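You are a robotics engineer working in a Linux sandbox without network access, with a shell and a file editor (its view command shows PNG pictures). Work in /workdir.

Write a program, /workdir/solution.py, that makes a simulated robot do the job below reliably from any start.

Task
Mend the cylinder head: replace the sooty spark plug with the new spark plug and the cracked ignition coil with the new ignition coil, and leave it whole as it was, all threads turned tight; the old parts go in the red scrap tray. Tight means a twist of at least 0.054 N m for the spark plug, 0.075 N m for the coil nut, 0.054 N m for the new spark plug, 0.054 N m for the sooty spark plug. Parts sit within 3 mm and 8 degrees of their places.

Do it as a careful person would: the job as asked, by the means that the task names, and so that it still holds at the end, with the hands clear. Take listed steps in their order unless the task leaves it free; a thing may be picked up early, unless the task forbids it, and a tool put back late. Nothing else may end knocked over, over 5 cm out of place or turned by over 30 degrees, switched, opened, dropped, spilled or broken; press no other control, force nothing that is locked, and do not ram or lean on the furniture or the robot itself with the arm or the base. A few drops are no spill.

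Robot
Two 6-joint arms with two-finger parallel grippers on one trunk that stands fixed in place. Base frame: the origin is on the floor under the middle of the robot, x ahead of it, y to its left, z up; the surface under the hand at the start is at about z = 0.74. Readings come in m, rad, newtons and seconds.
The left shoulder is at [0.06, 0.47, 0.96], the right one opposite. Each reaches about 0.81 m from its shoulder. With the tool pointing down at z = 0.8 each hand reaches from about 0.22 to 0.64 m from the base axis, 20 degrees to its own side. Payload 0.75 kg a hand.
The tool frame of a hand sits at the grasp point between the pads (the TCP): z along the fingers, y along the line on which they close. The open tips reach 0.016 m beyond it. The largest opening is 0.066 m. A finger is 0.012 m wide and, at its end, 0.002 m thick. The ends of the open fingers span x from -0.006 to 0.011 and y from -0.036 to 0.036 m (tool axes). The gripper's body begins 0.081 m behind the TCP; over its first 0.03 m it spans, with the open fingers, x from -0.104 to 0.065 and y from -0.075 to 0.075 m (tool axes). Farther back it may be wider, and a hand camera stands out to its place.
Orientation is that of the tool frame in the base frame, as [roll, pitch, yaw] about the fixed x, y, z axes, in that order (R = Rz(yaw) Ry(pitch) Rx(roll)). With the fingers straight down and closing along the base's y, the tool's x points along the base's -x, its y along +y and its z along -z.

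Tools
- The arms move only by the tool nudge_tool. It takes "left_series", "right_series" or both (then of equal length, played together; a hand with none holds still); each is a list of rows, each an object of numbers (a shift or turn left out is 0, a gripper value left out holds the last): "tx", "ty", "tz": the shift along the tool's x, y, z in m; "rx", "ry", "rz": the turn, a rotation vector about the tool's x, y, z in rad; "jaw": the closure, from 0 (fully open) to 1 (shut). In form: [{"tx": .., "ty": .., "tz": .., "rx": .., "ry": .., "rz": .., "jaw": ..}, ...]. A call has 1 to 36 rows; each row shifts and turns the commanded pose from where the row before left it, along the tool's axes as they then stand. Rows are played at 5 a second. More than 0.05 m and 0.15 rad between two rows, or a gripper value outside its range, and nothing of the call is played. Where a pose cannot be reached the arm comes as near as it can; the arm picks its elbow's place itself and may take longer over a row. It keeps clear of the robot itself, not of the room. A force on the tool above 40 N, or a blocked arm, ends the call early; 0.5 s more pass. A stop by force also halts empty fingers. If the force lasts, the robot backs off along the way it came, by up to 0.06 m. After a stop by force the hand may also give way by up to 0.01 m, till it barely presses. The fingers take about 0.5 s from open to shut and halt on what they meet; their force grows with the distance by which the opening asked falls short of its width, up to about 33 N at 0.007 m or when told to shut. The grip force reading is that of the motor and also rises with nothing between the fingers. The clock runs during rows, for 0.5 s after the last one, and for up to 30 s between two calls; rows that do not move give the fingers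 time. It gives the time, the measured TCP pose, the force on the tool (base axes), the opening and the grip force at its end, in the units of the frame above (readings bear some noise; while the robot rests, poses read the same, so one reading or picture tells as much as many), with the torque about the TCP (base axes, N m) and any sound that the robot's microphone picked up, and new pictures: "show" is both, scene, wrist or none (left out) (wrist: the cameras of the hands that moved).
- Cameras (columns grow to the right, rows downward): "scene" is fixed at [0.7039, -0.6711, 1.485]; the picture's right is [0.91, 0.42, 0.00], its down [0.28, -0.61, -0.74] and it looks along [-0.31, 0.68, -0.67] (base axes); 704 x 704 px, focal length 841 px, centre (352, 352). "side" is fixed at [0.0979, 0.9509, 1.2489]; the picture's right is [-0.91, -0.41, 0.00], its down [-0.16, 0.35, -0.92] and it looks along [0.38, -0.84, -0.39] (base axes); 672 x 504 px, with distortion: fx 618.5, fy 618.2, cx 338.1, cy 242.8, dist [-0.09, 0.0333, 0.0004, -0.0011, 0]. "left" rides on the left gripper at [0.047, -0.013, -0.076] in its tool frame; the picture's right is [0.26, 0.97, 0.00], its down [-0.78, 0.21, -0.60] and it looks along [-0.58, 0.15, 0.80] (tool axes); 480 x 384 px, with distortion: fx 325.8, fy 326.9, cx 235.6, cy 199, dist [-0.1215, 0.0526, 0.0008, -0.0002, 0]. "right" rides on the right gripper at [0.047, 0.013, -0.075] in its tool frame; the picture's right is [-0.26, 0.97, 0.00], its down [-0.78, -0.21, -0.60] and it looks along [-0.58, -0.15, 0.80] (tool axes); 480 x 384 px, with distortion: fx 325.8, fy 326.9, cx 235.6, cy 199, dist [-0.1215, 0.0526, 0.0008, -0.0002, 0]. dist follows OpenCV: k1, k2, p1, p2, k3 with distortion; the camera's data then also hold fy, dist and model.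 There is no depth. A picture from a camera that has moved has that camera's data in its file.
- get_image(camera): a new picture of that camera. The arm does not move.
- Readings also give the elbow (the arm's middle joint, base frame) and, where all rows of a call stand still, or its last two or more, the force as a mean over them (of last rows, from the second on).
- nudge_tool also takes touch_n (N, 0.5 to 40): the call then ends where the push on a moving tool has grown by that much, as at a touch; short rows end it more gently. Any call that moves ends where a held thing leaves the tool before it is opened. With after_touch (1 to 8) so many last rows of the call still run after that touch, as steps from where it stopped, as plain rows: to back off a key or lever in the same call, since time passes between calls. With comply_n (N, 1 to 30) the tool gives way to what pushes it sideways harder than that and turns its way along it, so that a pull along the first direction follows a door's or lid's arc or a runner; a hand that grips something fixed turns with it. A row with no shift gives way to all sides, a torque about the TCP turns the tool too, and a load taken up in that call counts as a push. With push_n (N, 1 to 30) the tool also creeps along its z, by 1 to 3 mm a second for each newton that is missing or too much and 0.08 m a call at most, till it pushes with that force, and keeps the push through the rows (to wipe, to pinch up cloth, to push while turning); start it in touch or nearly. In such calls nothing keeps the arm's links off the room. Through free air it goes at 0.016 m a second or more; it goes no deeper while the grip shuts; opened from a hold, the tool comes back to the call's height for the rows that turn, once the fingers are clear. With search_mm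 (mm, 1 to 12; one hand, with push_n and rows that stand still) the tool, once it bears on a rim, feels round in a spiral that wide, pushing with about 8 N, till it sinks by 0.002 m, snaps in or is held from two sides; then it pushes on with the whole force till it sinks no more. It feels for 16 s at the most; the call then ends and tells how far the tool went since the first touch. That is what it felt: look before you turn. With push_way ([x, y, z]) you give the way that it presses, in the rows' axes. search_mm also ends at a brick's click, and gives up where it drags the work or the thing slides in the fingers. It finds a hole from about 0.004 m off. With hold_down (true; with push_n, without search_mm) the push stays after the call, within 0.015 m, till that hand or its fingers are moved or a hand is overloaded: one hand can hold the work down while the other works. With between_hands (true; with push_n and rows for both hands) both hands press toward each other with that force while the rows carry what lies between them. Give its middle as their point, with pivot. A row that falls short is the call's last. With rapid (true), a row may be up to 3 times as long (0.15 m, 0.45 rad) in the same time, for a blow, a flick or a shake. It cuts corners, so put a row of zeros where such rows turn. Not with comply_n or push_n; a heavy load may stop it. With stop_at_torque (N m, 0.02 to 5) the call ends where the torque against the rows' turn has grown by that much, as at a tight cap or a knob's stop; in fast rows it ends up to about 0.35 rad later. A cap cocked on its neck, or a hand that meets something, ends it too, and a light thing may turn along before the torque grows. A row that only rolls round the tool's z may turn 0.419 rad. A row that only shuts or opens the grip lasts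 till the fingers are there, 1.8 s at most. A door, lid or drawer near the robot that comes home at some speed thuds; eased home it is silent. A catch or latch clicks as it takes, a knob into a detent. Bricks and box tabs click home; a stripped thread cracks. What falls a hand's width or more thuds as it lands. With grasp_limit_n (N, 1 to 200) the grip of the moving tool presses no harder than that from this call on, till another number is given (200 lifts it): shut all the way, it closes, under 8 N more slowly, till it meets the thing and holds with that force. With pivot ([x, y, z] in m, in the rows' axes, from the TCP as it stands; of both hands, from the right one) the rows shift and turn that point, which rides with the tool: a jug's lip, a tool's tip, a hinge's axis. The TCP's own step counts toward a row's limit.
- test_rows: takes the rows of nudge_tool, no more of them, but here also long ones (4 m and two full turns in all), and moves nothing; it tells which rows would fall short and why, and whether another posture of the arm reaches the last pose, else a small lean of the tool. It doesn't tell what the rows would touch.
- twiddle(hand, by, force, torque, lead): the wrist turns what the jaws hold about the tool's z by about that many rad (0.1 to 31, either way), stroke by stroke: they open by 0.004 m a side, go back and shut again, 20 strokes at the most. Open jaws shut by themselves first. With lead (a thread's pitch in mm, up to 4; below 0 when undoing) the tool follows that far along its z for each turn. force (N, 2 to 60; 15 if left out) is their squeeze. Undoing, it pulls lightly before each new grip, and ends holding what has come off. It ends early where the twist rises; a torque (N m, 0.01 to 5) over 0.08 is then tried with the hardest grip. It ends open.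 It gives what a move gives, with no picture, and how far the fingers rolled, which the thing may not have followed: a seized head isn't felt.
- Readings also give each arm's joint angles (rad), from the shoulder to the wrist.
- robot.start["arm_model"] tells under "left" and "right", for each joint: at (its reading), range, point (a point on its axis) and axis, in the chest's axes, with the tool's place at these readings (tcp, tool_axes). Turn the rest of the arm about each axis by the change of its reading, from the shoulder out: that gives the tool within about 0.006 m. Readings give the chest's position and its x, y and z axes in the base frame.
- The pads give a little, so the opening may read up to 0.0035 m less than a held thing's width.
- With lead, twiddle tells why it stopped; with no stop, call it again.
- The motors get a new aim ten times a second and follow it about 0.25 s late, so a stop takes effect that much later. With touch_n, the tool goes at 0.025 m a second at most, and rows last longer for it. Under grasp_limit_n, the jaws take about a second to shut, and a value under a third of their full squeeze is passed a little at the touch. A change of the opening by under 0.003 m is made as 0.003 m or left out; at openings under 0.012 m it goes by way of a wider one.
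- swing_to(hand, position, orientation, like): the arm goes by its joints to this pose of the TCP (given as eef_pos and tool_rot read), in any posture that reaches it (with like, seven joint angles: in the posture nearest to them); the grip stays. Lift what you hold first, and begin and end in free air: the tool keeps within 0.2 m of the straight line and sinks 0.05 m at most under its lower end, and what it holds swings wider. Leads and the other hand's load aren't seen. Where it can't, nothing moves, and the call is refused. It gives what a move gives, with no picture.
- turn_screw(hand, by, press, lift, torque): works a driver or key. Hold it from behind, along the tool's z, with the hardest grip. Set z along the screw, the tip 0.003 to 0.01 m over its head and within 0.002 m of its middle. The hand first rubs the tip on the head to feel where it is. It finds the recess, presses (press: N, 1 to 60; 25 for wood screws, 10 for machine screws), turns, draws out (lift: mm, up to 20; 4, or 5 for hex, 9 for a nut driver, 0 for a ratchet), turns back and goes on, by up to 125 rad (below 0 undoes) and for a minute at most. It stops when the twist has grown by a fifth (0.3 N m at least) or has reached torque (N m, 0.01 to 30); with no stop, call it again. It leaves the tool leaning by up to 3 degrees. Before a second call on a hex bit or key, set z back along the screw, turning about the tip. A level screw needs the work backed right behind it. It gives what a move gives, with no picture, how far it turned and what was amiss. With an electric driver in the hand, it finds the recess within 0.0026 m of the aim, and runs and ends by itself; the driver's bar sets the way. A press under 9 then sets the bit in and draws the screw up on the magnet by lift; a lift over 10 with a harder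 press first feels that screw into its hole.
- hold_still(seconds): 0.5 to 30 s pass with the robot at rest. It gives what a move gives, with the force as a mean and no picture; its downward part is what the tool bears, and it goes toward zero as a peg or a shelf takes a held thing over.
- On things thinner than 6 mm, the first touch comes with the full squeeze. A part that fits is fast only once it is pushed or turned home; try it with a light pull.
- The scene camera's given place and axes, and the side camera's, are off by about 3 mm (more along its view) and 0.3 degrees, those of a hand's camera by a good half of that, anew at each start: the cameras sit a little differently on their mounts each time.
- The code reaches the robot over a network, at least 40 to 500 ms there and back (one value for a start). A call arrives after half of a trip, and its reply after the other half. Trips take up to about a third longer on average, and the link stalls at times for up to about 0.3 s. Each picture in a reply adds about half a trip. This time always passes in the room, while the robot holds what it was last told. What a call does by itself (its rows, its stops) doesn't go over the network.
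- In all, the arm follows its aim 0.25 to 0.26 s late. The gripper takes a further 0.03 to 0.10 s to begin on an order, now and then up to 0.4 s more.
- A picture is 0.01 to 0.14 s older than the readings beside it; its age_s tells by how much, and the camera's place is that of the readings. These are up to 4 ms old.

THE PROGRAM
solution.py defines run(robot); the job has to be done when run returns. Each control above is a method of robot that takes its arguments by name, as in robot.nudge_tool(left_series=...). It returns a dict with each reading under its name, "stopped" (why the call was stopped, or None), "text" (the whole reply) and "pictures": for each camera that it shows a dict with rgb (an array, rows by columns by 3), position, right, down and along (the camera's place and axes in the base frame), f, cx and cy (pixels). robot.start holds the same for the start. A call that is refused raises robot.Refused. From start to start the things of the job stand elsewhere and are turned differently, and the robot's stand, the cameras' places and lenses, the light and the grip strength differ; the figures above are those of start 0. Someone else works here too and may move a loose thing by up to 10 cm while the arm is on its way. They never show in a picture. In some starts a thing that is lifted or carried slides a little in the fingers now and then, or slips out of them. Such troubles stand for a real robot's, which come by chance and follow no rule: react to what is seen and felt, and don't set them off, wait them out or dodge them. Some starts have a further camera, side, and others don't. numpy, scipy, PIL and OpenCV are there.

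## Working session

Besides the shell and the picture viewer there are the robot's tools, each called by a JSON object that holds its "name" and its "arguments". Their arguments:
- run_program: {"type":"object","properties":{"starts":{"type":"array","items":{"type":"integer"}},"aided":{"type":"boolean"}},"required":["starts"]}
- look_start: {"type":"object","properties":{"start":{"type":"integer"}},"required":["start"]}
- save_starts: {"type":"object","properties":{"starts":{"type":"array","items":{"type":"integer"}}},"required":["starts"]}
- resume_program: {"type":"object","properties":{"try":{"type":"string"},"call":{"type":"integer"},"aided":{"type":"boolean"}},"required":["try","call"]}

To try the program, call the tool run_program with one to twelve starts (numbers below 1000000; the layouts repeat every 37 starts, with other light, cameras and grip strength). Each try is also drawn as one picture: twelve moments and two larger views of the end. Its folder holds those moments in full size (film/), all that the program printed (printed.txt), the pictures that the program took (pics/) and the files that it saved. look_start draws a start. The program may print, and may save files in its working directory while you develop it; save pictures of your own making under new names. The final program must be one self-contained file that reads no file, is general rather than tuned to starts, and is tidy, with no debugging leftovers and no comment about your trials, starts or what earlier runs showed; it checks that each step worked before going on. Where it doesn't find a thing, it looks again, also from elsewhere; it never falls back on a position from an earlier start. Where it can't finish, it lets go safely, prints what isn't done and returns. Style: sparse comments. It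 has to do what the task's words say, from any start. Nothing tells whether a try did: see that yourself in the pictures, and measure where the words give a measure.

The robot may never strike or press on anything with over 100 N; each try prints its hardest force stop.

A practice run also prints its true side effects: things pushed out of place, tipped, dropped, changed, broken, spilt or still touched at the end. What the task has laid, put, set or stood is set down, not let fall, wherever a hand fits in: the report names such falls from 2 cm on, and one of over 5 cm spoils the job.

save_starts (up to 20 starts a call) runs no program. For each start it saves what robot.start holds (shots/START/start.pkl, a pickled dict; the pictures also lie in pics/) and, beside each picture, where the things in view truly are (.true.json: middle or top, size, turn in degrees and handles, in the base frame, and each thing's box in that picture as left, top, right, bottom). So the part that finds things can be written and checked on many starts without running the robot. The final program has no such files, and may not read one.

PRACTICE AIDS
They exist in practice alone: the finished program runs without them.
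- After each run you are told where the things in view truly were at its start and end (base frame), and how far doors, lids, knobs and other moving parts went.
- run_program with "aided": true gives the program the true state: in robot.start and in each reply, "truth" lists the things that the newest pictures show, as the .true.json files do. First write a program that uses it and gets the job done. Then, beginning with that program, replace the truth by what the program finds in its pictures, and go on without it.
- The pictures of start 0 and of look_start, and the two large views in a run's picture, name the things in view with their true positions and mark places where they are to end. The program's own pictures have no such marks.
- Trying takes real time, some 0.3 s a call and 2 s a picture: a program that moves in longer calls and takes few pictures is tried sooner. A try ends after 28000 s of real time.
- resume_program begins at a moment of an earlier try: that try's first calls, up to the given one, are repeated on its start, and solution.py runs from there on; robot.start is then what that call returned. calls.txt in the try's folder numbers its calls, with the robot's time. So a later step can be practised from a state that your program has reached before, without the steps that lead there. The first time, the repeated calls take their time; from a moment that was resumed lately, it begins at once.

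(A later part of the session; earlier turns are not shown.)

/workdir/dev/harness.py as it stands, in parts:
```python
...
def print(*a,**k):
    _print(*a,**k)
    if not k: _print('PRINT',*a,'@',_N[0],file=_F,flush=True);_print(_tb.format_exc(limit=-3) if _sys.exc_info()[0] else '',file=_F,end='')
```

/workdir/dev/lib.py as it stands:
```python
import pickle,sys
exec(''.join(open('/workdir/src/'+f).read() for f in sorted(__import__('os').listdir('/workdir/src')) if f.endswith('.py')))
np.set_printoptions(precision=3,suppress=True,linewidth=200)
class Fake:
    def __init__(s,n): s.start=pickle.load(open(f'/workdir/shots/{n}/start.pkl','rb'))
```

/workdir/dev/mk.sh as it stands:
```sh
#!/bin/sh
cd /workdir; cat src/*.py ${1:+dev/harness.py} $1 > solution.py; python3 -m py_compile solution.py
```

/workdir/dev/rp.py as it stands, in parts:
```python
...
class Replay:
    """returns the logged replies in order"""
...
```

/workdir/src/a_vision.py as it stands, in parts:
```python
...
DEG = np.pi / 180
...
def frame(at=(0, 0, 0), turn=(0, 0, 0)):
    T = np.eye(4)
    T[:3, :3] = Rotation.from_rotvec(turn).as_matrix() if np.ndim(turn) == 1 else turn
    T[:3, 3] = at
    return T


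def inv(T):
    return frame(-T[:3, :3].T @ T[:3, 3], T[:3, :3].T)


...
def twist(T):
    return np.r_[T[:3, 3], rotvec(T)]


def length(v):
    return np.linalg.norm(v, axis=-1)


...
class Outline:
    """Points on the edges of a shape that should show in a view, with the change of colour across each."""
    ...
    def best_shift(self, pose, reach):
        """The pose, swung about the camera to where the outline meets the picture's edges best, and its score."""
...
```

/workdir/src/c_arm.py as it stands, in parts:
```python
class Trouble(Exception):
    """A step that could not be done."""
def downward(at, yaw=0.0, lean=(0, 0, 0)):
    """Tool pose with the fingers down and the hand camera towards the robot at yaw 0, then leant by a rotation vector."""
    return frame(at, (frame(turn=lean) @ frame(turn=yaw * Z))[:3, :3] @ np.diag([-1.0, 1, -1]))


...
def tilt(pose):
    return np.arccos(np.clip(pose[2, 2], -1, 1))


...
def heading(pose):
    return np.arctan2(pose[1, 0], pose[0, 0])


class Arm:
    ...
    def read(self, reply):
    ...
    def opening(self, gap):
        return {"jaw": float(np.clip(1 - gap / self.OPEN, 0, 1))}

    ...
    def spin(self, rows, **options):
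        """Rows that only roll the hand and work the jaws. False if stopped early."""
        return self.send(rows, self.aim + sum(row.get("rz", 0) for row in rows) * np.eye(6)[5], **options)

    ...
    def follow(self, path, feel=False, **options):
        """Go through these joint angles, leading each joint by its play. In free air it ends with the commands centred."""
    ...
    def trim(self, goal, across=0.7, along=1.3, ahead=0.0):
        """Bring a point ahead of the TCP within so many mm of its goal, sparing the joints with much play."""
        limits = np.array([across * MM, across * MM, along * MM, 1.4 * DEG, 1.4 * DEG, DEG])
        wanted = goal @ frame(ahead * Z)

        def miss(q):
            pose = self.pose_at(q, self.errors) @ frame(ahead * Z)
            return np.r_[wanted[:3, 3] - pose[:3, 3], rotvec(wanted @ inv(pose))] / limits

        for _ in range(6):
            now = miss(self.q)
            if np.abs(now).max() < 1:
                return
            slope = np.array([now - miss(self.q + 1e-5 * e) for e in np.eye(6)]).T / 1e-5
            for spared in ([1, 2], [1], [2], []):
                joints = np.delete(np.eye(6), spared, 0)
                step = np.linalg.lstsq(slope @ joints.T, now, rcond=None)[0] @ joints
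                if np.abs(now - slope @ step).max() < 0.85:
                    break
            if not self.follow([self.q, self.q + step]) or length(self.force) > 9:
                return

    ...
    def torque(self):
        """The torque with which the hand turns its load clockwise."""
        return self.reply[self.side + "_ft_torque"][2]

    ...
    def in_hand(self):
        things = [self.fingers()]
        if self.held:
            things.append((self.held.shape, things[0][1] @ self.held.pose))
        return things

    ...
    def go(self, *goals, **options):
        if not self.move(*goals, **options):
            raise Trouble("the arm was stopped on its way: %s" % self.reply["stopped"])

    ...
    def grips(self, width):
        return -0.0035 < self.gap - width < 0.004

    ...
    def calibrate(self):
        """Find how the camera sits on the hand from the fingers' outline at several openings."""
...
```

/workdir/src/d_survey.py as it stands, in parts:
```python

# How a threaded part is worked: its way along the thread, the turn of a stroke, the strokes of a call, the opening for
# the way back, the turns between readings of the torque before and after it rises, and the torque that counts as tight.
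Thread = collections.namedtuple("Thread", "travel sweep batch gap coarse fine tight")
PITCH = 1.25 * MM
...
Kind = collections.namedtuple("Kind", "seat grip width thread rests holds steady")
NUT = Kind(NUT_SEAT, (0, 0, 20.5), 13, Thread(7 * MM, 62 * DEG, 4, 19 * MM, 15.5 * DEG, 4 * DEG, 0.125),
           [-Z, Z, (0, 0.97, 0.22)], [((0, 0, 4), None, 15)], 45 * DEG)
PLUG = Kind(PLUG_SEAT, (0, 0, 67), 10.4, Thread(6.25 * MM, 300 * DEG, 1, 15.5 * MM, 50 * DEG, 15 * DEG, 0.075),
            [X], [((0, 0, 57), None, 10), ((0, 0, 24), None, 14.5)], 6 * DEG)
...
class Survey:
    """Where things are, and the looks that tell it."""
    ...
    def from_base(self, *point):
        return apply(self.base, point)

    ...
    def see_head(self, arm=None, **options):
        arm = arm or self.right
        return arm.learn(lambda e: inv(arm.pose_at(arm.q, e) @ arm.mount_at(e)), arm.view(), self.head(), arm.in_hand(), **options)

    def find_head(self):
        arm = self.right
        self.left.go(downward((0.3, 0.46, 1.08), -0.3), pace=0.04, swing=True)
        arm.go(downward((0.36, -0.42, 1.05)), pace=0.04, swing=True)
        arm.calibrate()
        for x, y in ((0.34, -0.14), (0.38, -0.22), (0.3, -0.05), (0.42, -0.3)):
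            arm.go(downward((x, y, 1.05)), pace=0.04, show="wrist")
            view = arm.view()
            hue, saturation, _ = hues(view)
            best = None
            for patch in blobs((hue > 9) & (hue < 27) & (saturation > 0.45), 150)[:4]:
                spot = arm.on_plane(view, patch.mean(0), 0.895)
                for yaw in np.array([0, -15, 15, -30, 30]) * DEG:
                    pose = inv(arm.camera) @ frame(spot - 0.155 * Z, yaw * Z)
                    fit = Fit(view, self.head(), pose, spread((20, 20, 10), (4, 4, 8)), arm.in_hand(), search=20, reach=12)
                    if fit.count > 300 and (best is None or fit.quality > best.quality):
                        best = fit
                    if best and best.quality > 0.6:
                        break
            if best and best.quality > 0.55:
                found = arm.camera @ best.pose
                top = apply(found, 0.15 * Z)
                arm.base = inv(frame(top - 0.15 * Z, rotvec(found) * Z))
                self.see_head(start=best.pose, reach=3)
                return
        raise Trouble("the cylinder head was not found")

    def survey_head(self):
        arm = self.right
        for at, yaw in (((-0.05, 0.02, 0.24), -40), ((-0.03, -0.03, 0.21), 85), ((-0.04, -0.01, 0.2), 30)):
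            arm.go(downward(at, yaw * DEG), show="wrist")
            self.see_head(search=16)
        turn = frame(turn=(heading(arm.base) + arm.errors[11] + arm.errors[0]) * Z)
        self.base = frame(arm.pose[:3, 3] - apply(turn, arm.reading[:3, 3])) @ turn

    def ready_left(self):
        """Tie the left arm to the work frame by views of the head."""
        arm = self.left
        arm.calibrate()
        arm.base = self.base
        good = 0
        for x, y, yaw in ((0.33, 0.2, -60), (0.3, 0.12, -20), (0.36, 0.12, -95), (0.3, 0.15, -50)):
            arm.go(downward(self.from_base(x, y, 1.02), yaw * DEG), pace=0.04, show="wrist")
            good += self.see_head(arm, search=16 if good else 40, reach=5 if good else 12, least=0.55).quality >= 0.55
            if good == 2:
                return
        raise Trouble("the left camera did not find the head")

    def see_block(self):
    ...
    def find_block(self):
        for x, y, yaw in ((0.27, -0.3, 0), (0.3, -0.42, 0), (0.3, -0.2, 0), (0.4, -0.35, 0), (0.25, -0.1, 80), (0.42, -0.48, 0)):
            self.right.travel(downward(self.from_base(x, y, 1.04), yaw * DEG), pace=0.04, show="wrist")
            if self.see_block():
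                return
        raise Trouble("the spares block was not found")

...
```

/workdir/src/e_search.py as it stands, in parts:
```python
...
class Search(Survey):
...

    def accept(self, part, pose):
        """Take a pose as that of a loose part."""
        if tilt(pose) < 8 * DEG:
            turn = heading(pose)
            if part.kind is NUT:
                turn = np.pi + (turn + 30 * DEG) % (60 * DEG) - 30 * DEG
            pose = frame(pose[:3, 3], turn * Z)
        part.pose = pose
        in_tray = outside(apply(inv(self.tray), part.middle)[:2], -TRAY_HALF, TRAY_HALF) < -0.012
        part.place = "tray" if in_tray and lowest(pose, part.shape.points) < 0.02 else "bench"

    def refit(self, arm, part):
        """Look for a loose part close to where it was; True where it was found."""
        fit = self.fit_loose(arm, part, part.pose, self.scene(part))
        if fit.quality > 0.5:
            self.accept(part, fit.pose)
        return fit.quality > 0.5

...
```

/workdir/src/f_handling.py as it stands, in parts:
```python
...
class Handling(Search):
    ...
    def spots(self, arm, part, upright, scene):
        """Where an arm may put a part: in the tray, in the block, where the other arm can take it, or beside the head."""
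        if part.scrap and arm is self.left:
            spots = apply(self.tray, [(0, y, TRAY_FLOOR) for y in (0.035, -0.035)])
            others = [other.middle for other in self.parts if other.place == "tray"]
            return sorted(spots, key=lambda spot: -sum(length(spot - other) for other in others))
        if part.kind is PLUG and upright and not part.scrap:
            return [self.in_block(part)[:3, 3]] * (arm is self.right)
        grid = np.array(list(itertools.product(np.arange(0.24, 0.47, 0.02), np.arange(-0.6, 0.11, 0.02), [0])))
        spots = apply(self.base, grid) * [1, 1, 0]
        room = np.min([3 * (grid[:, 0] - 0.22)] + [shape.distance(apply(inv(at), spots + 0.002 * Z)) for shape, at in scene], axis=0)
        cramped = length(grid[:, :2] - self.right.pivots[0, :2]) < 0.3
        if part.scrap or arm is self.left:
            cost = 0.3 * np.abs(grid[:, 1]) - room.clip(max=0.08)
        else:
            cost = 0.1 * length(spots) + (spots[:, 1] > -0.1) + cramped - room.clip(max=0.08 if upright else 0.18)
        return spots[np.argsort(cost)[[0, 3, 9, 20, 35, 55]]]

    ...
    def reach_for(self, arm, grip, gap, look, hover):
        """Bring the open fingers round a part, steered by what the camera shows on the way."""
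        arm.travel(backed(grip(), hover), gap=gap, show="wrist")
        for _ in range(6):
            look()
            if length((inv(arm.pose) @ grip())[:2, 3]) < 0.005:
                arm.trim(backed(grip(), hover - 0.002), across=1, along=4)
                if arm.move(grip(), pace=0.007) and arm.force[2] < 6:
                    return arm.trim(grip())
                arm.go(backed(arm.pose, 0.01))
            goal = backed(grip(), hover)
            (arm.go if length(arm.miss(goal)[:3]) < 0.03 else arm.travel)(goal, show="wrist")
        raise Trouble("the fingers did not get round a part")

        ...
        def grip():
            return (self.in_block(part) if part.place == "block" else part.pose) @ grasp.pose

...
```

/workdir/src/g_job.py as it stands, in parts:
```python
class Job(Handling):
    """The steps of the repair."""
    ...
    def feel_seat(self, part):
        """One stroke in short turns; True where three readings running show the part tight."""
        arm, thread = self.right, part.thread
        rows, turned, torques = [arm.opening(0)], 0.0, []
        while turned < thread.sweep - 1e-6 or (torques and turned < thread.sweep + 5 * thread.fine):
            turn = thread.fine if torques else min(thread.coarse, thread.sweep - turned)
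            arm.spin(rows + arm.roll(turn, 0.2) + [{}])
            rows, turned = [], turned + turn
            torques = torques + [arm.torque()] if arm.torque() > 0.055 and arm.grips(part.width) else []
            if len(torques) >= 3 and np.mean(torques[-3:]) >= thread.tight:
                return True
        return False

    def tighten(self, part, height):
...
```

```bash
cd /workdir; cat dev/harness.py; cat dev/x.py; cat dev/rp.py; cat dev/t6.py; cat dev/dry.py; cat dev/dr.sh; cat dev/rec.sh
```

```text
import pickle as _pk, os as _os, time as _tm, traceback as _tb, sys as _sys
np.set_printoptions(precision=1, suppress=True, linewidth=200)
_LOG=[]; _N=[0]; _F=open('trace.txt','a'); _PIC=[]; _O=[None]; _LAST={}; _Q=[0]
def T(*a): print(*a,file=_F,flush=True)
def mm(T_): return np.r_[T_[:3,3]/MM]
def _tl(T_): return np.array([T_[0,2],T_[1,2],T_[2,2]])/DEG
def _truth(r):
    out=[]
    if _O[0] is None: return out
    for t in r.get('truth',[]):
        if 'centre' not in t or t['name'] in('spark plug','ignition coil'): continue
        c=(np.array(t['centre'])-_O[0])/MM
        if t['name']=='coil nut' and abs(c[2]-146)<2 and min(abs(c[1]-60),abs(c[1]-142))<2: continue
        k=''.join(w[0] for w in t['name'].split()).upper();v=f"{c[0]:.0f},{c[1]:.0f},{c[2]:.0f} y{t['yaw']:.0f} t{t['tilt']}"
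        if _LAST.get(k)!=v: out.append(f'{k}<{v}>')
        _LAST[k]=v
    return out
class Spy:
    def __init__(s,robot): s._r=robot; s.start=robot.start; s.Refused=robot.Refused
    def __getattr__(s,n):
        def f(**k):
            _N[0]+=1
            r=getattr(s._r,n)(**k); _LOG.append((_N[0],n,k,r))
            extra=[l[:90] for l in r['text'].split('\n') if l and not l.startswith(('time_s','left_','right_','chest','right joints','left joints','stops so','head pan','taken','picture'))]
            sd='left' if 'left_series' in k or 'left' in k.values() else 'right'
            fr=_sys._getframe();who=[]
            while fr:
                if isinstance(fr.f_locals.get('self'),Job): who.append(fr.f_code.co_name)
                fr=fr.f_back
            kk=' '.join(f'{len(b)}r' if 'series' in a else f'{a[:5]}={b}' for a,b in k.items() if b is not False and a not in('show','hand','camera'))
            if 'time_s' in r: T(f"#{_N[0]} {r['time_s']:.0f}s {sd[0].upper()} {who[0] if who else ''} {n[:2] if n!='nudge_tool' else ''} {kk} g{r[sd+'_finger_gap']*1e3:.1f} F{np.round(r.get(sd+'_mean force',r[sd+'_wrist_force'])).astype(int)} T{r[sd+'_ft_torque'][2]}"+(f" z{r[sd+'_eef_pos'][2]*1e3-740:.1f} r{r[sd+'_joint angles'][6]:.2f}" if any('rz' in w and len(w)==1 for w in k.get(sd+'_series',[])) else ''),*extra,*_truth(r))
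            else: T(f'#{_N[0]} pic',*_truth(r))
            return r
        return f
def _overlay(view,fit,pose=None):
    pose=fit.pose if pose is None else pose
    k=2;im=(255*(cv2.resize(view.rgb[...,::-1],None,fx=k,fy=k,interpolation=cv2.INTER_CUBIC)/255.)**0.7).astype(np.uint8)
    key=view.rgb[::40,::40].tobytes()
    if _PIC and _PIC[0]==key: im=_PIC[1]
    o=fit.outline;off,st,_=o.match(pose,1.5)
    for u,a,s in zip(o.project(pose)[0],off,st):
        cv2.circle(im,tuple(np.round(((u+0.5)*k-0.5)*16).astype(int)),14,(0,255,0) if s>0.3 and abs(a)<0.9 else (0,0,255),-1,cv2.LINE_AA,4)
    _PIC[:]=[key,im];_os.makedirs('ov',exist_ok=True);cv2.imwrite(f'ov/{_N[0]:03d}.jpg',im)
_fi=Fit.__init__
def _fit(s,view,shape,prior,cov,*a,**k):
    _fi(s,view,shape,prior,cov,*a,**k)
    if s.count and not _Q[0]:
        if s.quality>0.3 or not k.get('search'): _overlay(view,s)
        T(f'    fit{len(shape.planes)} n{s.count} q{s.quality:.2f} d',twist(inv(prior)@s.pose)/([MM]*3+[DEG]*3))
Fit.__init__=_fit
_mv=Arm.move
def _move(s,*g,**k):
    ok=_mv(s,*g,**k);T('    at',mm(s.pose),'miss',mm(s.pose)-mm(g[-1]),f'{length(rotvec(s.pose@inv(g[-1])))/DEG:.1f}');return ok
Arm.move=_move
_sh=Arm.see_held
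def _held(s,*a):
    b=s.held.pose;_sh(s,*a);T('    in hand',mm(s.held.pose),_tl(s.held.pose)[:2],'by',twist(inv(b)@s.held.pose)/([MM]*3+[DEG]*3),'seen' if s.held.pose is not b else 'UNSEEN')
Arm.see_held=_held
_lo=Arm.lower
def _lower(s,*a,**k):
    v=_lo(s,*a,**k);T('    lowered',None if v is None else round(v/MM,1));return v
Arm.lower=_lower
_tr=Arm.trim
def _trim(s,g,**k):
    n=_N[0];_tr(s,g,**k);h=frame(k.get('ahead',0)*Z);T('    trim',_N[0]-n,'miss',mm(s.pose@h)-mm(g@h),f'{length(rotvec(s.pose@inv(g)))/DEG:.1f}','band',s.band[:,0]*1e3,s.band[:,1])
Arm.trim=_trim
_fp=Arm.footprint
def _foot(s,*a):
    p,sh=_fp(s,*a);T('    footprint',mm(p),f'{heading(p)/DEG:.0f} {sh:.2f}');return p,sh
Arm.footprint=_foot
class _P(_pk.Pickler):
    def persistent_id(s,o): return 'robot' if isinstance(o,Spy) else o.__name__ if isinstance(o,type) and globals().get(o.__name__) is o and o.__name__ in('Job','Arm','Part','Shape','Thread','Kind','Grasp') else 'NUT' if o is NUT else 'PLUG' if o is PLUG else 'COIL' if o is COIL else None
def checkpoint(job,name):
    _P(open(f'ck_{name}.pkl','wb')).dump((_N[0],_O[0],job));T('CHECKPOINT',name,_N[0])
def begin(robot,ck=None):
    robot=Spy(robot)
    if ck is None:
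        h=[t for t in robot.start.get('truth',[]) if t['name']=='cylinder head']
        _O[0]=np.array(h[0]['centre'])-[.022,.082,.074] if h else None
        T(*_truth(robot.start));_pk.dump(robot.start,open('start.pkl','wb'))
        return Job(robot)
    class U(_pk.Unpickler):
        def persistent_load(s,i): return robot if i=='robot' else globals()[i]
    _N[0],_O[0],job=U(open('/workdir/runs/'+ck,'rb')).load()
    return job
def end():
    if _sys.exc_info()[0]: T(_tb.format_exc())
    _pk.dump(_LOG,open('log.pkl','wb'))
_ho=Survey.height_of
def _height(s,part,*a):
    _Q[0]+=1;v=_ho(s,part,*a);_Q[0]-=1;T('    height_of',part.name,None if v is None else round(v/MM,1));return v
Survey.height_of=_height
_sp=Search.spot
def _spot(s,arm,part,near,radius):
    _Q[0]+=1;t=_tm.process_time();v=_sp(s,arm,part,near,radius);_Q[0]-=1
    for f in v[:2]:
        if f.count: _overlay(f.outline.view,f,inv(arm.camera)@f.pose)
    T('    spot',part.name,near/MM,f'{_tm.process_time()-t:.1f}s',*[f"[{apply(f.pose,part.shape.middle)/MM} t{tilt(f.pose)/DEG:.0f} q{f.quality:.2f} n{f.count}]" for f in v]);return v
Search.spot=_spot
_ac=Search.accept
def _accept(s,part,pose):
    _ac(s,part,pose);T('    accept',part.name,part.place,part.middle/MM,f't{tilt(part.pose)/DEG:.0f} h{heading(part.pose)/DEG:.0f}')
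Search.accept=_accept
_pl=Handling.plan
def _plan(s,arm,part):
    t=_tm.process_time();g=_pl(s,arm,part);T('    plan',arm.side,part.name,f'{_tm.process_time()-t:.1f}s',None if g is None else (mm(g.pose),_tl(part.pose@g.pose),g.width));return g
Handling.plan=_plan
_print=print
def print(*a,**k):
    _print(*a,**k)
    if not k: _print('PRINT',*a,'@',_N[0],file=_F,flush=True);_print(_tb.format_exc(limit=-3) if _sys.exc_info()[0] else '',file=_F,end='')
def run(robot):
    job=begin(robot)
    steps = [(job.remove, part) for part in (job.nut, job.old_coil, job.old_plug)]
    steps += [(job.install, part) for part in (job.new_plug, job.new_coil, job.nut)]
    try:
        try:
            for look in (job.find_head, job.survey_head, job.find_block, job.ready_left, job.find_tray):
                look()
            for name,step in zip('abcdef',steps):
                checkpoint(job,name);job.insist(*step)
            checkpoint(job,'g');print('Done')
        except Trouble as trouble:
            print('Stopped',trouble)
        job.leave()
    finally: end()
exec(open('/workdir/dev/lib.py').read())
import time,glob,os
class Replay:
    """returns the logged replies in order"""
    class Refused(Exception): pass
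    def __init__(s,run,first=0):
        s.L={l[0]:l for l in pickle.load(open(f'/workdir/runs/{run}/log.pkl','rb'))};s.n=first
        n=run.split('start')[1].split('_')[0];p=f'/workdir/runs/{run}/start.pkl'
        s.start=pickle.load(open(p if os.path.exists(p) else f'/workdir/shots/{n}/start.pkl','rb'))
    def __getattr__(s,n):
        def f(**k): s.n+=1;assert s.L[s.n][1]==n,(s.n,n);return s.L[s.n][3]
        return f
def load(run,ck):
    R=Replay.__new__(Replay);R.L={l[0]:l for l in pickle.load(open(f'/workdir/runs/{run}/log.pkl','rb'))}
    class U(pickle.Unpickler):
        def persistent_load(s,i): return R if i=='robot' else globals()[i]
    R.n,O,job=U(open(f'/workdir/runs/{run}/ck_{ck}.pkl','rb')).load();return job,R,O
def draw(view,fits,k=2):
    im=(255*(cv2.resize(view.rgb[...,::-1],None,fx=k,fy=k,interpolation=cv2.INTER_CUBIC)/255.)**0.7).astype(np.uint8)
    for o,pose in fits:
        off,st,_=o.match(pose,1.5)
        for u,a,s in zip(o.project(pose)[0],off,st):
            cv2.circle(im,tuple(np.round(((u+0.5)*k-0.5)*16).astype(int)),14,(0,255,0) if s>0.3 and abs(a)<0.9 else (0,0,255),-1,cv2.LINE_AA,4)
    return im
exec(open('/workdir/dev/rp.py').read())
R=Replay('015_start105');j=Job(R);j.find_head();j.survey_head();j.find_block();a=j.left;a.calibrate();a.base=j.base
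print(j.right.errors[:12],j.base[:3,3],heading(j.base)/DEG)
a.go(downward(j.from_base(.33,.2,1.02),-60*DEG),pace=.04,show='wrist');v=a.view();prior=inv(a.camera);H=j.head()
for roll in(-9,-6,-3,0,3,6,9):
    t=time.time();P=frame(turn=roll*DEG*Z)@prior;o=Outline(v,H,P,a.in_hand());S,sc=o.best_shift(P,60)
    f=Fit(v,H,prior,spread(40,6),a.in_hand(),start=S,reach=12)
    print(roll,round(sc,2),rotvec(S@inv(P))/DEG,round(f.quality,2),twist(inv(a.pose)@inv(f.pose)@inv(a.mount_at(a.errors)))/([MM]*3+[DEG]*3),round(time.time()-t,1))
"""kinematic dry run of solution.py with a dummy robot (catches typos)"""
import sys,os,pickle,numpy as np
D='/tmp/dry/'+sys.argv[1];os.makedirs(D,exist_ok=True);os.chdir(D);open('trace.txt','w')
G={'__name__':'sol'};exec(compile(open('/workdir/solution.py').read(),'solution.py','exec'),G);globals().update({k:v for k,v in G.items() if k[0]!='_' and k!='print'})
import json,glob
n=int(sys.argv[1]);start=pickle.load(open(f'/workdir/shots/{n}/start.pkl','rb'))
start['truth']=json.load(open(glob.glob(f'/workdir/shots/{n}/pics/*scene*.true.json')[0]))['things']
O=np.array([t for t in start['truth'] if t['name']=='cylinder head'][0]['centre'])-[.022,.082,.074]
B=[t for f in glob.glob(f'/workdir/shots/{n}/pics/*.true.json') for t in json.load(open(f))['things'] if t['name']=='spares block'];B=B[0] if B else dict(centre=O+[0,-.2,0],yaw=-90);BP=frame((*(B['centre']-O)[:2],0),(B['yaw']+90)*DEG*Z)
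class R:
    class Refused(Exception): pass
    def __init__(s):
        s.start=start;s.r=dict(start,text='',stopped=None);s.k={h:Arm(s,h) for h in('left','right')};s.q={h:a.q for h,a in s.k.items()}
    def get_image(s,camera): return dict(pictures=start['pictures'],text='')
    def nudge_tool(s,rapid=False,**k):
        r=dict(s.r);r['right_mean force']=r['left_mean force']=[0,0,0]
        for h,a in s.k.items():
            rows=k.get(h+'_series')
            if rows is None: continue
            assert 1<=len(rows)<=36,len(rows)
            P=a.forward(s.q[h])[0]
            for w in rows:
                t=np.array([w.get(x,0) for x in('tx','ty','tz','rx','ry','rz')]);m=3 if rapid else 1
                assert length(t[:3])<=.05*m and (length(t[3:])<=.15*m or not t[:5].any() and abs(t[5])<=.419),t
                P=P@frame(t[:3],t[3:]);q=a.inverse(P,s.q[h]);assert q is not None,'reach';s.q[h]=q;r['time_s']+=.2
                if 'jaw' in w: r[h+'_finger_gap']=max(.066*(1-w['jaw']),getattr(s,'w',.013))
            r['time_s']+=.8;r[h+'_eef_pos']=P[:3,3];r[h+'_tool_rot']=Rotation.from_matrix(P[:3,:3]).as_euler('xyz');r[h+'_joint angles']=np.insert(s.q[h],2,0)
        s.r=r;return r
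rb=R()
Arm.play=lambda s,q:np.full(6,1e-6)
def fit(s,view,shape,prior,cov,*a,**k): s.pose,s.cov,s.quality,s.count=prior,cov,.9,999
Fit.__init__=fit
def fh(s): s.left.go(downward((0.3,0.46,1.08),-0.3),pace=0.04,swing=True);s.right.go(downward((0.36,-0.42,1.05)),swing=True);s.right.go(downward((0.34,-0.14,1.05)));s.right.base=frame(-O)
Job.find_head=fh
Arm.footprint=lambda s,m,d,half,h,known=None:(known if known is not None else BP if half[1]<.08 else frame((-.043,.362,0)),.9)
Arm.grips=lambda s,w:True
Job.misgrip=lambda s,p:0
lo=Arm.lower;Arm.lower=lambda s,g,**k:(s.go(g),0)[1]
def press(s,f): s.reply=dict(s.reply,text='snap');return True
Arm.press=press
lf=Job.lifts
def lifts(s):
    if sys._getframe(1).f_code.co_name=='start_thread': return False
    return lf(s)
Job.lifts=lifts
Arm.torque=lambda s:.2
Survey.height_of=lambda s,*a:0
if len(sys.argv)>2: exec(open(sys.argv[2]).read())
run(rb);print('time',rb.r['time_s'])
#!/bin/sh
cd /workdir; export OMP_NUM_THREADS=1 OPENBLAS_NUM_THREADS=1
printf '%s\n' "$@" | xargs -P2 -I{} sh -c 'echo "== {} $(python3 dev/dry.py {} $X 2>/tmp/dry_err{} | cut -c1-90 | uniq -c | head -5 | tr "\n" ";") $(tail -1 /tmp/dry_err{})"'
#!/bin/sh
cd /workdir; export OMP_NUM_THREADS=1 OPENBLAS_NUM_THREADS=1
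printf '%s\n' "$@" | xargs -P2 -I{} sh -c 'python3 dev/dry.py {} /workdir/dev/dry_rec.py 2>/tmp/dry_err{} | grep -v ^time; tail -3 /tmp/dry_err{}'
```

```bash
cd /workdir; cat dev/dry_rec.py; cat dev/geo.py; cat dev/st.py; cat dev/m.py; nproc; free -g
```

```text
# exec'd inside dry.py: recovery planning with a fake world
import time,copy
rng=np.random.default_rng(n+int(os.environ.get('SEED',0)))
def settle(part,pose,floor=0):
    if tilt(pose)<(50 if part.kind is NUT else 8)*DEG: down=-Z
    else:
        d=-pose[2,:3]
        if part.kind is PLUG: down=unit(d*[1,1,0])
        elif part.kind is NUT: down=unit(unit(d*[1,1,0])+.22*Z) if tilt(pose)<135*DEG else Z
        else: down=max((unit(np.array(r,float)) for r in part.kind.rests),key=lambda r:r@d)
    w=pose[:3,:3]@down;ax=np.cross(w,-Z);turn=frame(turn=unit(ax)*np.arccos(np.clip(-w[2],-1,1)))@frame(turn=pose[:3,:3])
    P=frame(apply(pose,part.shape.middle))@turn@frame(-part.shape.middle)
    return raised(P,floor-apply(P,part.shape.points)[:,2].min())
STORY=[]
def locate(s,part):
    if part.kind is PLUG and not part.scrap and length(part.pose[:2,3]-s.in_block(part)[:2,3])<.01 and tilt(part.pose)<.1: part.place='block';STORY.append('block');return
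    s.accept(part,settle(part,part.pose));STORY.append(f't{tilt(part.pose)/DEG:.0f}')
    pl,part.place=part.place,'lost'
    for d in ((.36,),(.19,.25,.31)):
        v=next(s.vantages(part.middle,*d),None)
        if v is None: STORY.append(f'NOVANT{d[0]}')
        else: s.look_from(*v)
    part.place=pl
Search.locate=locate
Search.refit=lambda s,a,p:True
pk=Handling.pick
def pick(s,arm,part,g): STORY.append(arm.side[0].upper());return pk(s,arm,part,g)
Handling.pick=pick
def run(robot):
    job=begin(robot)
    for look in (job.find_head, job.survey_head, job.find_block, job.ready_left, job.find_tray): look()
    for trial in range(int(os.environ.get('N',5))):
        k=int(os.environ.get('P',trial%5));part=job.parts[k]
        for p in job.parts: p.place='lost'
        for p in (job.new_plug,job.new_coil)[max(k-2,0):]: p.place='block'
        for a in (job.left,job.right): a.held=None
        while True:
            pose=frame((rng.uniform(-.17,.1),rng.uniform(-.2,.28) if part.scrap else rng.uniform(-.3,.05),0),rng.uniform(0,7)*Z)@resting(part.kind.rests[rng.integers(len(part.kind.rests))])@frame(-part.shape.middle)
            pose=raised(pose,-apply(pose,part.shape.points)[:,2].min());pts=apply(pose,part.shape.points)
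            if job.to_base(pts)[:,0].min()>.2 and min(sh.distance(apply(inv(at),pts)).min() for sh,at in job.scene())>.003: break
        gap=min(sh.distance(apply(inv(at),pts)).min() for sh,at in job.scene()[:3])
        part.pose=pose;STORY[:]=[];t=time.process_time();t0=rb.r['time_s']
        try:
            job.recover(part)
            if not part.scrap: job.pick(job.right,part,Grasp(part.grip,part.width));job.right.held=None
            res='ok'
        except Trouble as e:
            import traceback;res=(str([(f.name,f.lineno) for f in traceback.extract_tb(e.__traceback__) if f.name=='travel']) if 'reach' in str(e) else '')+'FAIL '+str(e)[-32:]+' '+'>'.join(f.name for f in traceback.extract_tb(e.__traceback__)[1:])[-60:]
        print(n,part.name[:9],job.to_base(apply(pose,part.shape.middle))[:2].round(2).tolist(),f'gap{gap*1e3:.0f}',*STORY,res,f'cpu{time.process_time()-t:.0f} sim{rb.r["time_s"]-t0:.0f}')
exec(open('/workdir/dev/lib.py').read())
import json,glob,time
def world(n):
    j=Job(Fake(n));th=[t for f in glob.glob(f'/workdir/shots/{n}/pics/*.true.json') for t in json.load(open(f))['things']]
    O=np.array([t for t in th if t['name']=='cylinder head'][0]['centre'])-[.022,.082,.074]
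    B=[t for t in th if t['name']=='spares block'];B=B[0] if B else dict(centre=O+[0,-.2,0],yaw=-90)
    j.block=frame((*(B['centre']-O)[:2],0),(B['yaw']+90)*DEG*Z);j.tray=frame((-.043,.362,0));j.base=j.left.base=j.right.base=frame(-O)
    for p in j.parts[:3]: p.place='lost'
    return j
def lie(j,part,x,y,rest,yaw):
    pose=frame(j.from_base(x,y,0)*[1,1,0],yaw*DEG*Z)@resting(part.kind.rests[rest])@frame(-part.shape.middle)
    part.pose=raised(pose,-apply(pose,part.shape.points)[:,2].min());part.place='bench'
def settle(part,pose,floor=0):
    if tilt(pose)<(50 if part.kind is NUT else 8)*DEG: down=-Z
    else:
        d=-pose[2,:3]
        if part.kind is PLUG: down=unit(d*[1,1,0])
        elif part.kind is NUT: down=unit(unit(d*[1,1,0])+.22*Z) if tilt(pose)<135*DEG else Z
        else: down=max((unit(np.array(r,float)) for r in part.kind.rests),key=lambda r:r@d)
    w=pose[:3,:3]@down;ax=np.cross(w,-Z);turn=frame(turn=unit(ax)*np.arccos(np.clip(-w[2],-1,1)))@frame(turn=pose[:3,:3])
    P=frame(apply(pose,part.shape.middle))@turn@frame(-part.shape.middle)
    return raised(P,floor-apply(P,part.shape.points)[:,2].min())
def why(j,a,part,g,sc):
    pose, hand = part.pose @ g.pose, hand_points(g.width + SPARE);hover=backed(pose,.03)
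    def p(G):
        q=a.solve(G,Arm.USUAL);return 'none' if q is None else 'q4' if q[4]<=.25 else 'q3' if abs(q[3])>=1.7 else 'q5' if abs(q[5])>=2.85 else ''
    if part.shape.distance(apply(g.pose, hand_points(g.width + 0.003))).min() <= 0: return 'self'
    if not is_clear(pose,hand,[]): return 'floor'
    if not is_clear(pose,hand,[(part.shape,part.pose)]): return 'part'
    if not all(is_clear(backed(pose, way), hand, [(part.shape, part.pose)] + sc) for way in (0, 0.01, 0.02, 0.03)): return 'scene'
    for n,G in (('p',pose),('h',hover),('r',raised(hover,.1))):
        if p(G): return n+':'+p(G)
    return 'OK' if j.can_take(a,part,g,sc) else 'rise'
import sys,re,glob,numpy as np
for d in sorted(glob.glob(f'/workdir/runs/{sys.argv[1]}_*')):
    t=open(d+'/trace.txt').read();print('==',d.split('/')[-1],' '.join(f'{a}:{b}' for a,b in re.findall(r'CHECKPOINT (\w+) (\d+)',t)),'| survey',*re.findall(r'survey_head.*\n.*\n +fit\d+ n\d+ q([\d.]+)',t))
    tr=re.findall(r'trim (\d) miss \[(.*?)\] ([\d.]+)',t)
    if not tr: continue
    n=np.array([int(x[0]) for x in tr]);m=np.array([[float(v) for v in x[1].split()] for x in tr])
    q=np.array([float(x) for x in re.findall(r'fit[56]\d n\d+ q([\d.]+)',t)])
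    print(' trims',np.bincount(n,minlength=7),'miss',np.abs(m).max(0),'tilt',max(float(x[2]) for x in tr),'headq<.5:',(q<.5).sum(),'/',len(q),'| lowered',*re.findall(r'lowered (.*)',t),'| h',*re.findall(r'height_of .* (\S+)',t))
    H=re.findall(r'in hand .* by \[(.*?)\] (\w+)',t)
    print(' held',*['U' if s=='UNSEEN' else '%.0f/%.0f'%(np.linalg.norm(np.array(v.split(),float)[:3]),np.linalg.norm(np.array(v.split(),float)[3:])) for v,s in H],'| foot',*re.findall(r'footprint .* ([\d.]+)\n',t))
    print(' seat',*[x for x in re.findall(r'feel_seat .* T(-?[\d.]+)',t) if float(x)>.05],'| push',*[a.split()[-1]+('*' if 'snap' in b else '') for a,b in re.findall(r'push_coil .* F\[(.*?)\](.*)',t)])
import sys,cv2,numpy as np,glob
# m.py ncol width run:call[:x0,y0,x1,y1] ...   (overlay if there is one, else raw picture)
import pickle
nc,w=int(sys.argv[1]),int(sys.argv[2]);ims=[];run=None;LG={}
for a in sys.argv[3:]:
    p=a.split(':')
    if p[0]: run=glob.glob(f'/workdir/runs/{p[0]}')[0]
    raw=p[1].endswith('r');n=int(p[1].rstrip('r'));im=None if raw else cv2.imread(f'{run}/ov/{n:03d}.jpg')
    if im is None:
        if run not in LG: LG[run]={l[0]:l for l in pickle.load(open(run+'/log.pkl','rb'))}
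        im=list(LG[run][n][3]['pictures'].values())[-1]['rgb'][...,::-1];im=(255*(cv2.resize(im,None,fx=2,fy=2,interpolation=cv2.INTER_CUBIC)/255.)**.7).astype(np.uint8)
    if len(p)>2: x0,y0,x1,y1=[2*int(v) for v in p[2].split(',')];im=im[y0:y1,x0:x1]
    im=cv2.resize(im,(w,int(w*.8)),interpolation=cv2.INTER_AREA);cv2.putText(im,run[-2:]+':'+str(n),(3,14),0,.5,(0,255,255),1);ims.append(im)
while len(ims)%nc: ims.append(0*ims[0])
cv2.imwrite('/workdir/dev/m.png',np.vstack([np.hstack(ims[i:i+nc]) for i in range(0,len(ims),nc)]))
2
               total        used        free      shared  buff/cache   available
Mem:               3           0           2           0           0           3
Swap:              0           0           0
```

```bash
cd /workdir; cp -r src dev/src015; python3 dev/st.py 015 | grep -E "==|seat" | cut -c1-260
```

```text
== 015_start100 a:18 b:72 c:101 d:155 e:198 f:218 g:294 | survey 0.77 0.71 0.75
 seat 0.14 0.11 0.16 0.12 0.13 0.14 | push -1 0 0 0 10 25* 2 0
== 015_start101 a:18 b:67 c:96 d:143 e:191 f:214 g:272 | survey 0.74 0.71 0.75
 seat 0.07 0.11 0.12 0.11 0.12 0.09 0.14 0.15 0.15 | push -1 -1 -1 0 0 -1 11 23* -1 -2
== 015_start102 a:18 b:74 c:103 d:156 e:204 f:232 g:289 | survey 0.75 0.70 0.73
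 seat 0.13 0.12 0.09 0.09 0.09 0.09 0.11 0.14 0.15 | push -1 -2 0 -1 2 2 14 28* -4 2
== 015_start103 a:18 b:66 c:93 d:142 e:182 f:205 g:264 | survey 0.74 0.69 0.71
 seat 0.09 0.08 0.13 0.13 0.08 0.1 0.2 | push -1 0 0 0 5 24* 0 -1
== 015_start104 a:18 b:80 c:105 d:158 e:206 f:229 g:278 | survey 0.73 0.72 0.76
 seat 0.07 0.13 0.08 0.07 0.07 0.13 0.1 0.14 0.14 | push -1 1 0 -1 1 9 25* 4 1
== 015_start105  | survey 0.74 0.70 0.71
== 015_start106 a:18 b:76 c:104 d:159 e:206 f:228 g:284 | survey 0.73 0.71 0.71
 seat 0.14 0.11 0.18 0.07 0.07 0.11 0.11 0.12 0.13 0.11 0.33 | push -1 -1 0 0 9 23* 2 0
== 015_start107 a:18 b:71 c:104 d:164 e:223 f:252 g:308 | survey 0.74 0.73 0.73
 seat 0.09 0.09 0.12 0.1 0.12 0.14 0.1 0.12 0.11 0.16 0.13 | push -2 -1 -2 -1 -1 9 25* -2 -1
== 015_start108 a:18 b:72 c:99 d:156 e:201 f:226 g:282 | survey 0.73 0.69 0.72
 seat 0.09 0.09 0.11 0.08 0.15 0.16 | push -2 -1 0 -1 -1 4 11 26* -3 0
== 015_start109 a:18 b:69 c:101 d:149 e:200 f:224 g:279 | survey 0.75 0.72 0.77
 seat 0.08 0.16 0.1 0.08 0.09 0.08 0.13 0.09 0.24 | push -2 -1 0 0 0 7 21* -1 -2
== 015_start110 a:18 b:68 c:95 d:146 e:188 f:209 | survey 0.74 0.73 0.76
 seat 0.07 0.08 0.1 | push -1 -1 -1 -1 3 10 29* 0 0
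== 015_start111 a:18 b:70 c:97 d:146 e:195 f:260 g:316 | survey 0.73 0.69 0.71
 seat 0.08 0.16 0.13 0.16 0.13 0.15 | push 0 -2 0 -1 -1 7 24* 2 0
```

```bash
cd /workdir; python3 - <<'E'
import re
def sub(f,a,b):
    s=open(f).read();assert s.count(a)==1,(f,a,s.count(a));open(f,'w').write(s.replace(a,b))
f='src/e_search.py'
sub(f,'''    def accept(self, part, pose):
        """Take a pose as that of a loose part."""
        if tilt(pose) < 8 * DEG:
            turn = heading(pose)
            if part.kind is NUT:
                turn = np.pi + (turn + 30 * DEG) % (60 * DEG) - 30 * DEG
''','''    def accept(self, part, pose, usual=np.pi):
        """Take a pose as that of a loose part. Of a nut's six like headings, that nearest to the usual one is kept."""
        if tilt(pose) < 8 * DEG:
            turn = heading(pose)
            if part.kind is NUT:
                turn = usual + (turn - usual + 30 * DEG) % (60 * DEG) - 30 * DEG
''')
sub(f,'''            self.accept(part, fit.pose)
        return fit.quality > 0.5''','''            self.accept(part, fit.pose, heading(part.pose))
        return fit.quality > 0.5''')
f='src/f_handling.py'
sub(f,'''            if length((inv(arm.pose) @ grip())[:2, 3]) < 0.005:
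''','''            off = twist(inv(arm.pose) @ grip())
            if length(off[:2]) < 0.005 and length(off[3:]) < 10 * DEG:
''')
sub(f,'np.arange(-0.6, 0.11, 0.02)','np.arange(-0.52, 0.11, 0.02)')
f='src/c_arm.py'
sub(f,'''            if not self.follow([self.q, self.q + step]) or''','''            if not self.follow([self.q, self.q + step * min(1, 0.12 / np.abs(step).max())]) or''')
f='src/d_survey.py'
sub(f,'''# How a threaded part is worked: its way along the thread, the turn of a stroke, the strokes of a call, the opening for
# the way back, the turns between readings of the torque before and after it rises, and the torque that counts as tight.
Thread = collections.namedtuple("Thread", "travel sweep batch gap coarse fine tight")''','''# How a threaded part is worked: its way along the thread, the turn of a stroke, the strokes of a call, the opening for the way
# back, the turns between readings of the torque before and after it rises, and the torque over so many readings that is tight.
Thread = collections.namedtuple("Thread", "travel sweep batch gap coarse fine tight readings")''')
sub(f,'4 * DEG, 0.125)','4 * DEG, 0.125, 3)')
sub(f,'15 * DEG, 0.075)','12 * DEG, 0.07, 5)')
sub(f,'''    def find_head(self):''','''    def catch_head(self, arm):
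        """Fit the head where the camera may be far from where it is thought to be; True where it was found."""
        view, head, trials = arm.view(), self.head(), [(None, 0)]
        for roll in np.arange(-12, 13, 4) * DEG:
            pose = frame(turn=roll * Z) @ inv(arm.camera)
            outline = Outline(view, head, pose, arm.in_hand())
            if len(outline.point) > 100:
                trials.append(outline.best_shift(pose, 60))
        return self.see_head(arm, start=max(trials, key=lambda trial: trial[1])[0], reach=12, least=0.55).quality >= 0.55

    def tie(self, arm, poses, wanted):
        """Tie an arm to the work frame by so many views of the head."""
        for pose in poses:
            arm.go(pose, pace=0.04, show="wrist")
            wanted -= self.see_head(arm, search=16, least=0.62).quality >= 0.62 or self.catch_head(arm)
            if not wanted:
                return
        raise Trouble("the %s camera did not find the head" % arm.side)

    def find_head(self):''')
sub(f,'''        for at, yaw in (((-0.05, 0.02, 0.24), -40), ((-0.03, -0.03, 0.21), 85), ((-0.04, -0.01, 0.2), 30)):
            arm.go(downward(at, yaw * DEG), show="wrist")
            self.see_head(search=16)
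''','''        views = [((-0.05, 0.02, 0.24), -40), ((-0.03, -0.03, 0.21), 85), ((-0.04, -0.01, 0.2), 30), ((-0.06, 0, 0.26), 0), ((-0.05, -0.02, 0.24), 55)]
        self.tie(arm, [downward(at, yaw * DEG) for at, yaw in views], 3)
''')
sub(f,'''        """Tie the left arm to the work frame by views of the head."""
        arm = self.left
        arm.calibrate()
        arm.base = self.base
        good = 0
        for x, y, yaw in ((0.33, 0.2, -60), (0.3, 0.12, -20), (0.36, 0.12, -95), (0.3, 0.15, -50)):
            arm.go(downward(self.from_base(x, y, 1.02), yaw * DEG), pace=0.04, show="wrist")
            good += self.see_head(arm, search=16 if good else 40, reach=5 if good else 12, least=0.55).quality >= 0.55
            if good == 2:
                return
        raise Trouble("the left camera did not find the head")
''','''        self.left.calibrate()
        self.left.base = self.base
        views = [(0.33, 0.2, -60), (0.3, 0.12, -20), (0.36, 0.12, -95), (0.3, 0.15, -50), (0.34, 0.06, -30)]
        self.tie(self.left, [downward(self.from_base(x, y, 1.02), yaw * DEG) for x, y, yaw in views], 2)
''')
f='src/g_job.py'
sub(f,'''        """One stroke in short turns; True where three readings running show the part tight."""
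        arm, thread = self.right, part.thread
        rows, turned, torques = [arm.opening(0)], 0.0, []
        while turned < thread.sweep - 1e-6 or (torques and turned < thread.sweep + 5 * thread.fine):
            turn = thread.fine if torques else min(thread.coarse, thread.sweep - turned)
            arm.spin(rows + arm.roll(turn, 0.2) + [{}])
            rows, turned = [], turned + turn
            torques = torques + [arm.torque()] if arm.torque() > 0.055 and arm.grips(part.width) else []
            if len(torques) >= 3 and np.mean(torques[-3:]) >= thread.tight:
                return True
        return False
''','''        """One stroke in short turns; True where the last readings of the torque show the part tight."""
        arm, thread = self.right, part.thread
        rows, turned, torques = [arm.opening(0)], 0.0, np.zeros(thread.readings)
        while True:
            turn = thread.fine if torques[-1] > 0.055 else min(thread.coarse, thread.sweep - turned)
            if turn < 1e-6 or turned > thread.sweep + 5 * thread.fine or arm.q[5] + turn > arm.limits[5, 1] - 0.03:
                return False
            arm.spin(rows + arm.roll(turn, 0.2) + [{}])
            rows, turned, torques = [], turned + turn, np.r_[torques[1:], arm.torque() * arm.grips(part.width)]
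            if torques.min() > 0.04 and torques.mean() >= thread.tight:
                return True
''')
E
cat dev/lib.py; cat > dev/t8.py <<'E'
exec(open('/workdir/dev/rp.py').read())
import sys
for n in sys.argv[1:]:
    R=Replay(f'015_start{n}');j=Job(R);j.find_head()
    sh=Survey.see_head
    def s2(s,*a,**k):
        f=sh(s,*a,**k);print('  ',R.n,list(k),round(f.quality,2),end='');return f
    Survey.see_head=s2
    t=time.time();j.survey_head();j.find_block();j.ready_left();Survey.see_head=sh
    print('\n',n,R.n,j.left.errors[:12].round(3),round(time.time()-t))
E
python3 dev/t8.py 105 100 101 102 103 104 106 107 108 109 110 111
```

```text
import pickle,sys
exec(''.join(open('/workdir/src/'+f).read() for f in sorted(__import__('os').listdir('/workdir/src')) if f.endswith('.py')))
np.set_printoptions(precision=3,suppress=True,linewidth=200)
class Fake:
    def __init__(s,n): s.start=pickle.load(open(f'/workdir/shots/{n}/start.pkl','rb'))
   9 ['search', 'least'] 0.74   10 ['search', 'least'] 0.7   11 ['search', 'least'] 0.71   17 ['search', 'least'] 0.25   17 ['start', 'reach', 'least'] 0.72   18 ['search', 'least'] 0.78
 105 18 [-0.015  0.005  0.002  0.085 -0.003  0.031  0.013  0.008 -0.004 -0.002 -0.     0.064] 7Traceback (most recent call last):
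  File "/workdir/dev/t8.py", line 4, in <module>
    R=Replay(f'015_start{n}');j=Job(R);j.find_head()
  File "<string>", line 9, in __init__
FileNotFoundError: [Errno 2] No such file or directory: '/workdir/shots/100/start.pkl'
```

```bash
cd /workdir; sh dev/mk.sh dev/x.py; sh dev/dr.sh 0 5 18 30; sh dev/mk.sh; tail -20 solution.py
```

```text
== 0  TypeError: _accept() takes 3 positional arguments but 4 were given
== 5  TypeError: _accept() takes 3 positional arguments but 4 were given
== 18  TypeError: _accept() takes 3 positional arguments but 4 were given
== 30  TypeError: _accept() takes 3 positional arguments but 4 were given
                if self.base is not None:
                    self.stand_by(arm)
            except Trouble as trouble:
                print("Mishap:", trouble)


def run(robot):
    job = Job(robot)
    steps = [(job.remove, part) for part in (job.nut, job.old_coil, job.old_plug)]
    steps += [(job.install, part) for part in (job.new_plug, job.new_coil, job.nut)]
    try:
        for look in (job.find_head, job.survey_head, job.find_block, job.ready_left, job.find_tray):
            look()
        while steps:
            job.insist(*steps[0])
            steps.pop(0)
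        print("Done: the new spark plug and coil are fitted, the threads are tight, and the old parts lie in the tray.")
    except Trouble as trouble:
        print("Stopped: %s. Not done: %s." % (trouble, ", ".join("%s the %s" % (step.__name__, part.name) for step, part in steps)))
    job.leave()
```

```bash
cd /workdir; sed -i 's/def _accept(s,part,pose):/def _accept(s,part,pose,*a):/; s/_ac(s,part,pose);/_ac(s,part,pose,*a);/' dev/harness.py; sh dev/mk.sh dev/x.py; sh dev/dr.sh 0 5 18 30; sh dev/mk.sh; wc solution.py
```

```text
== 0       1 Done;      1 time 499.39999999998827; 
== 5       1 Done;      1 time 500.1999999999882; 
== 18       1 Done;      1 time 495.99999999998846; 
== 30       1 Done;      1 time 502.1999999999881; 
 1684 10566 85533 solution.py
```

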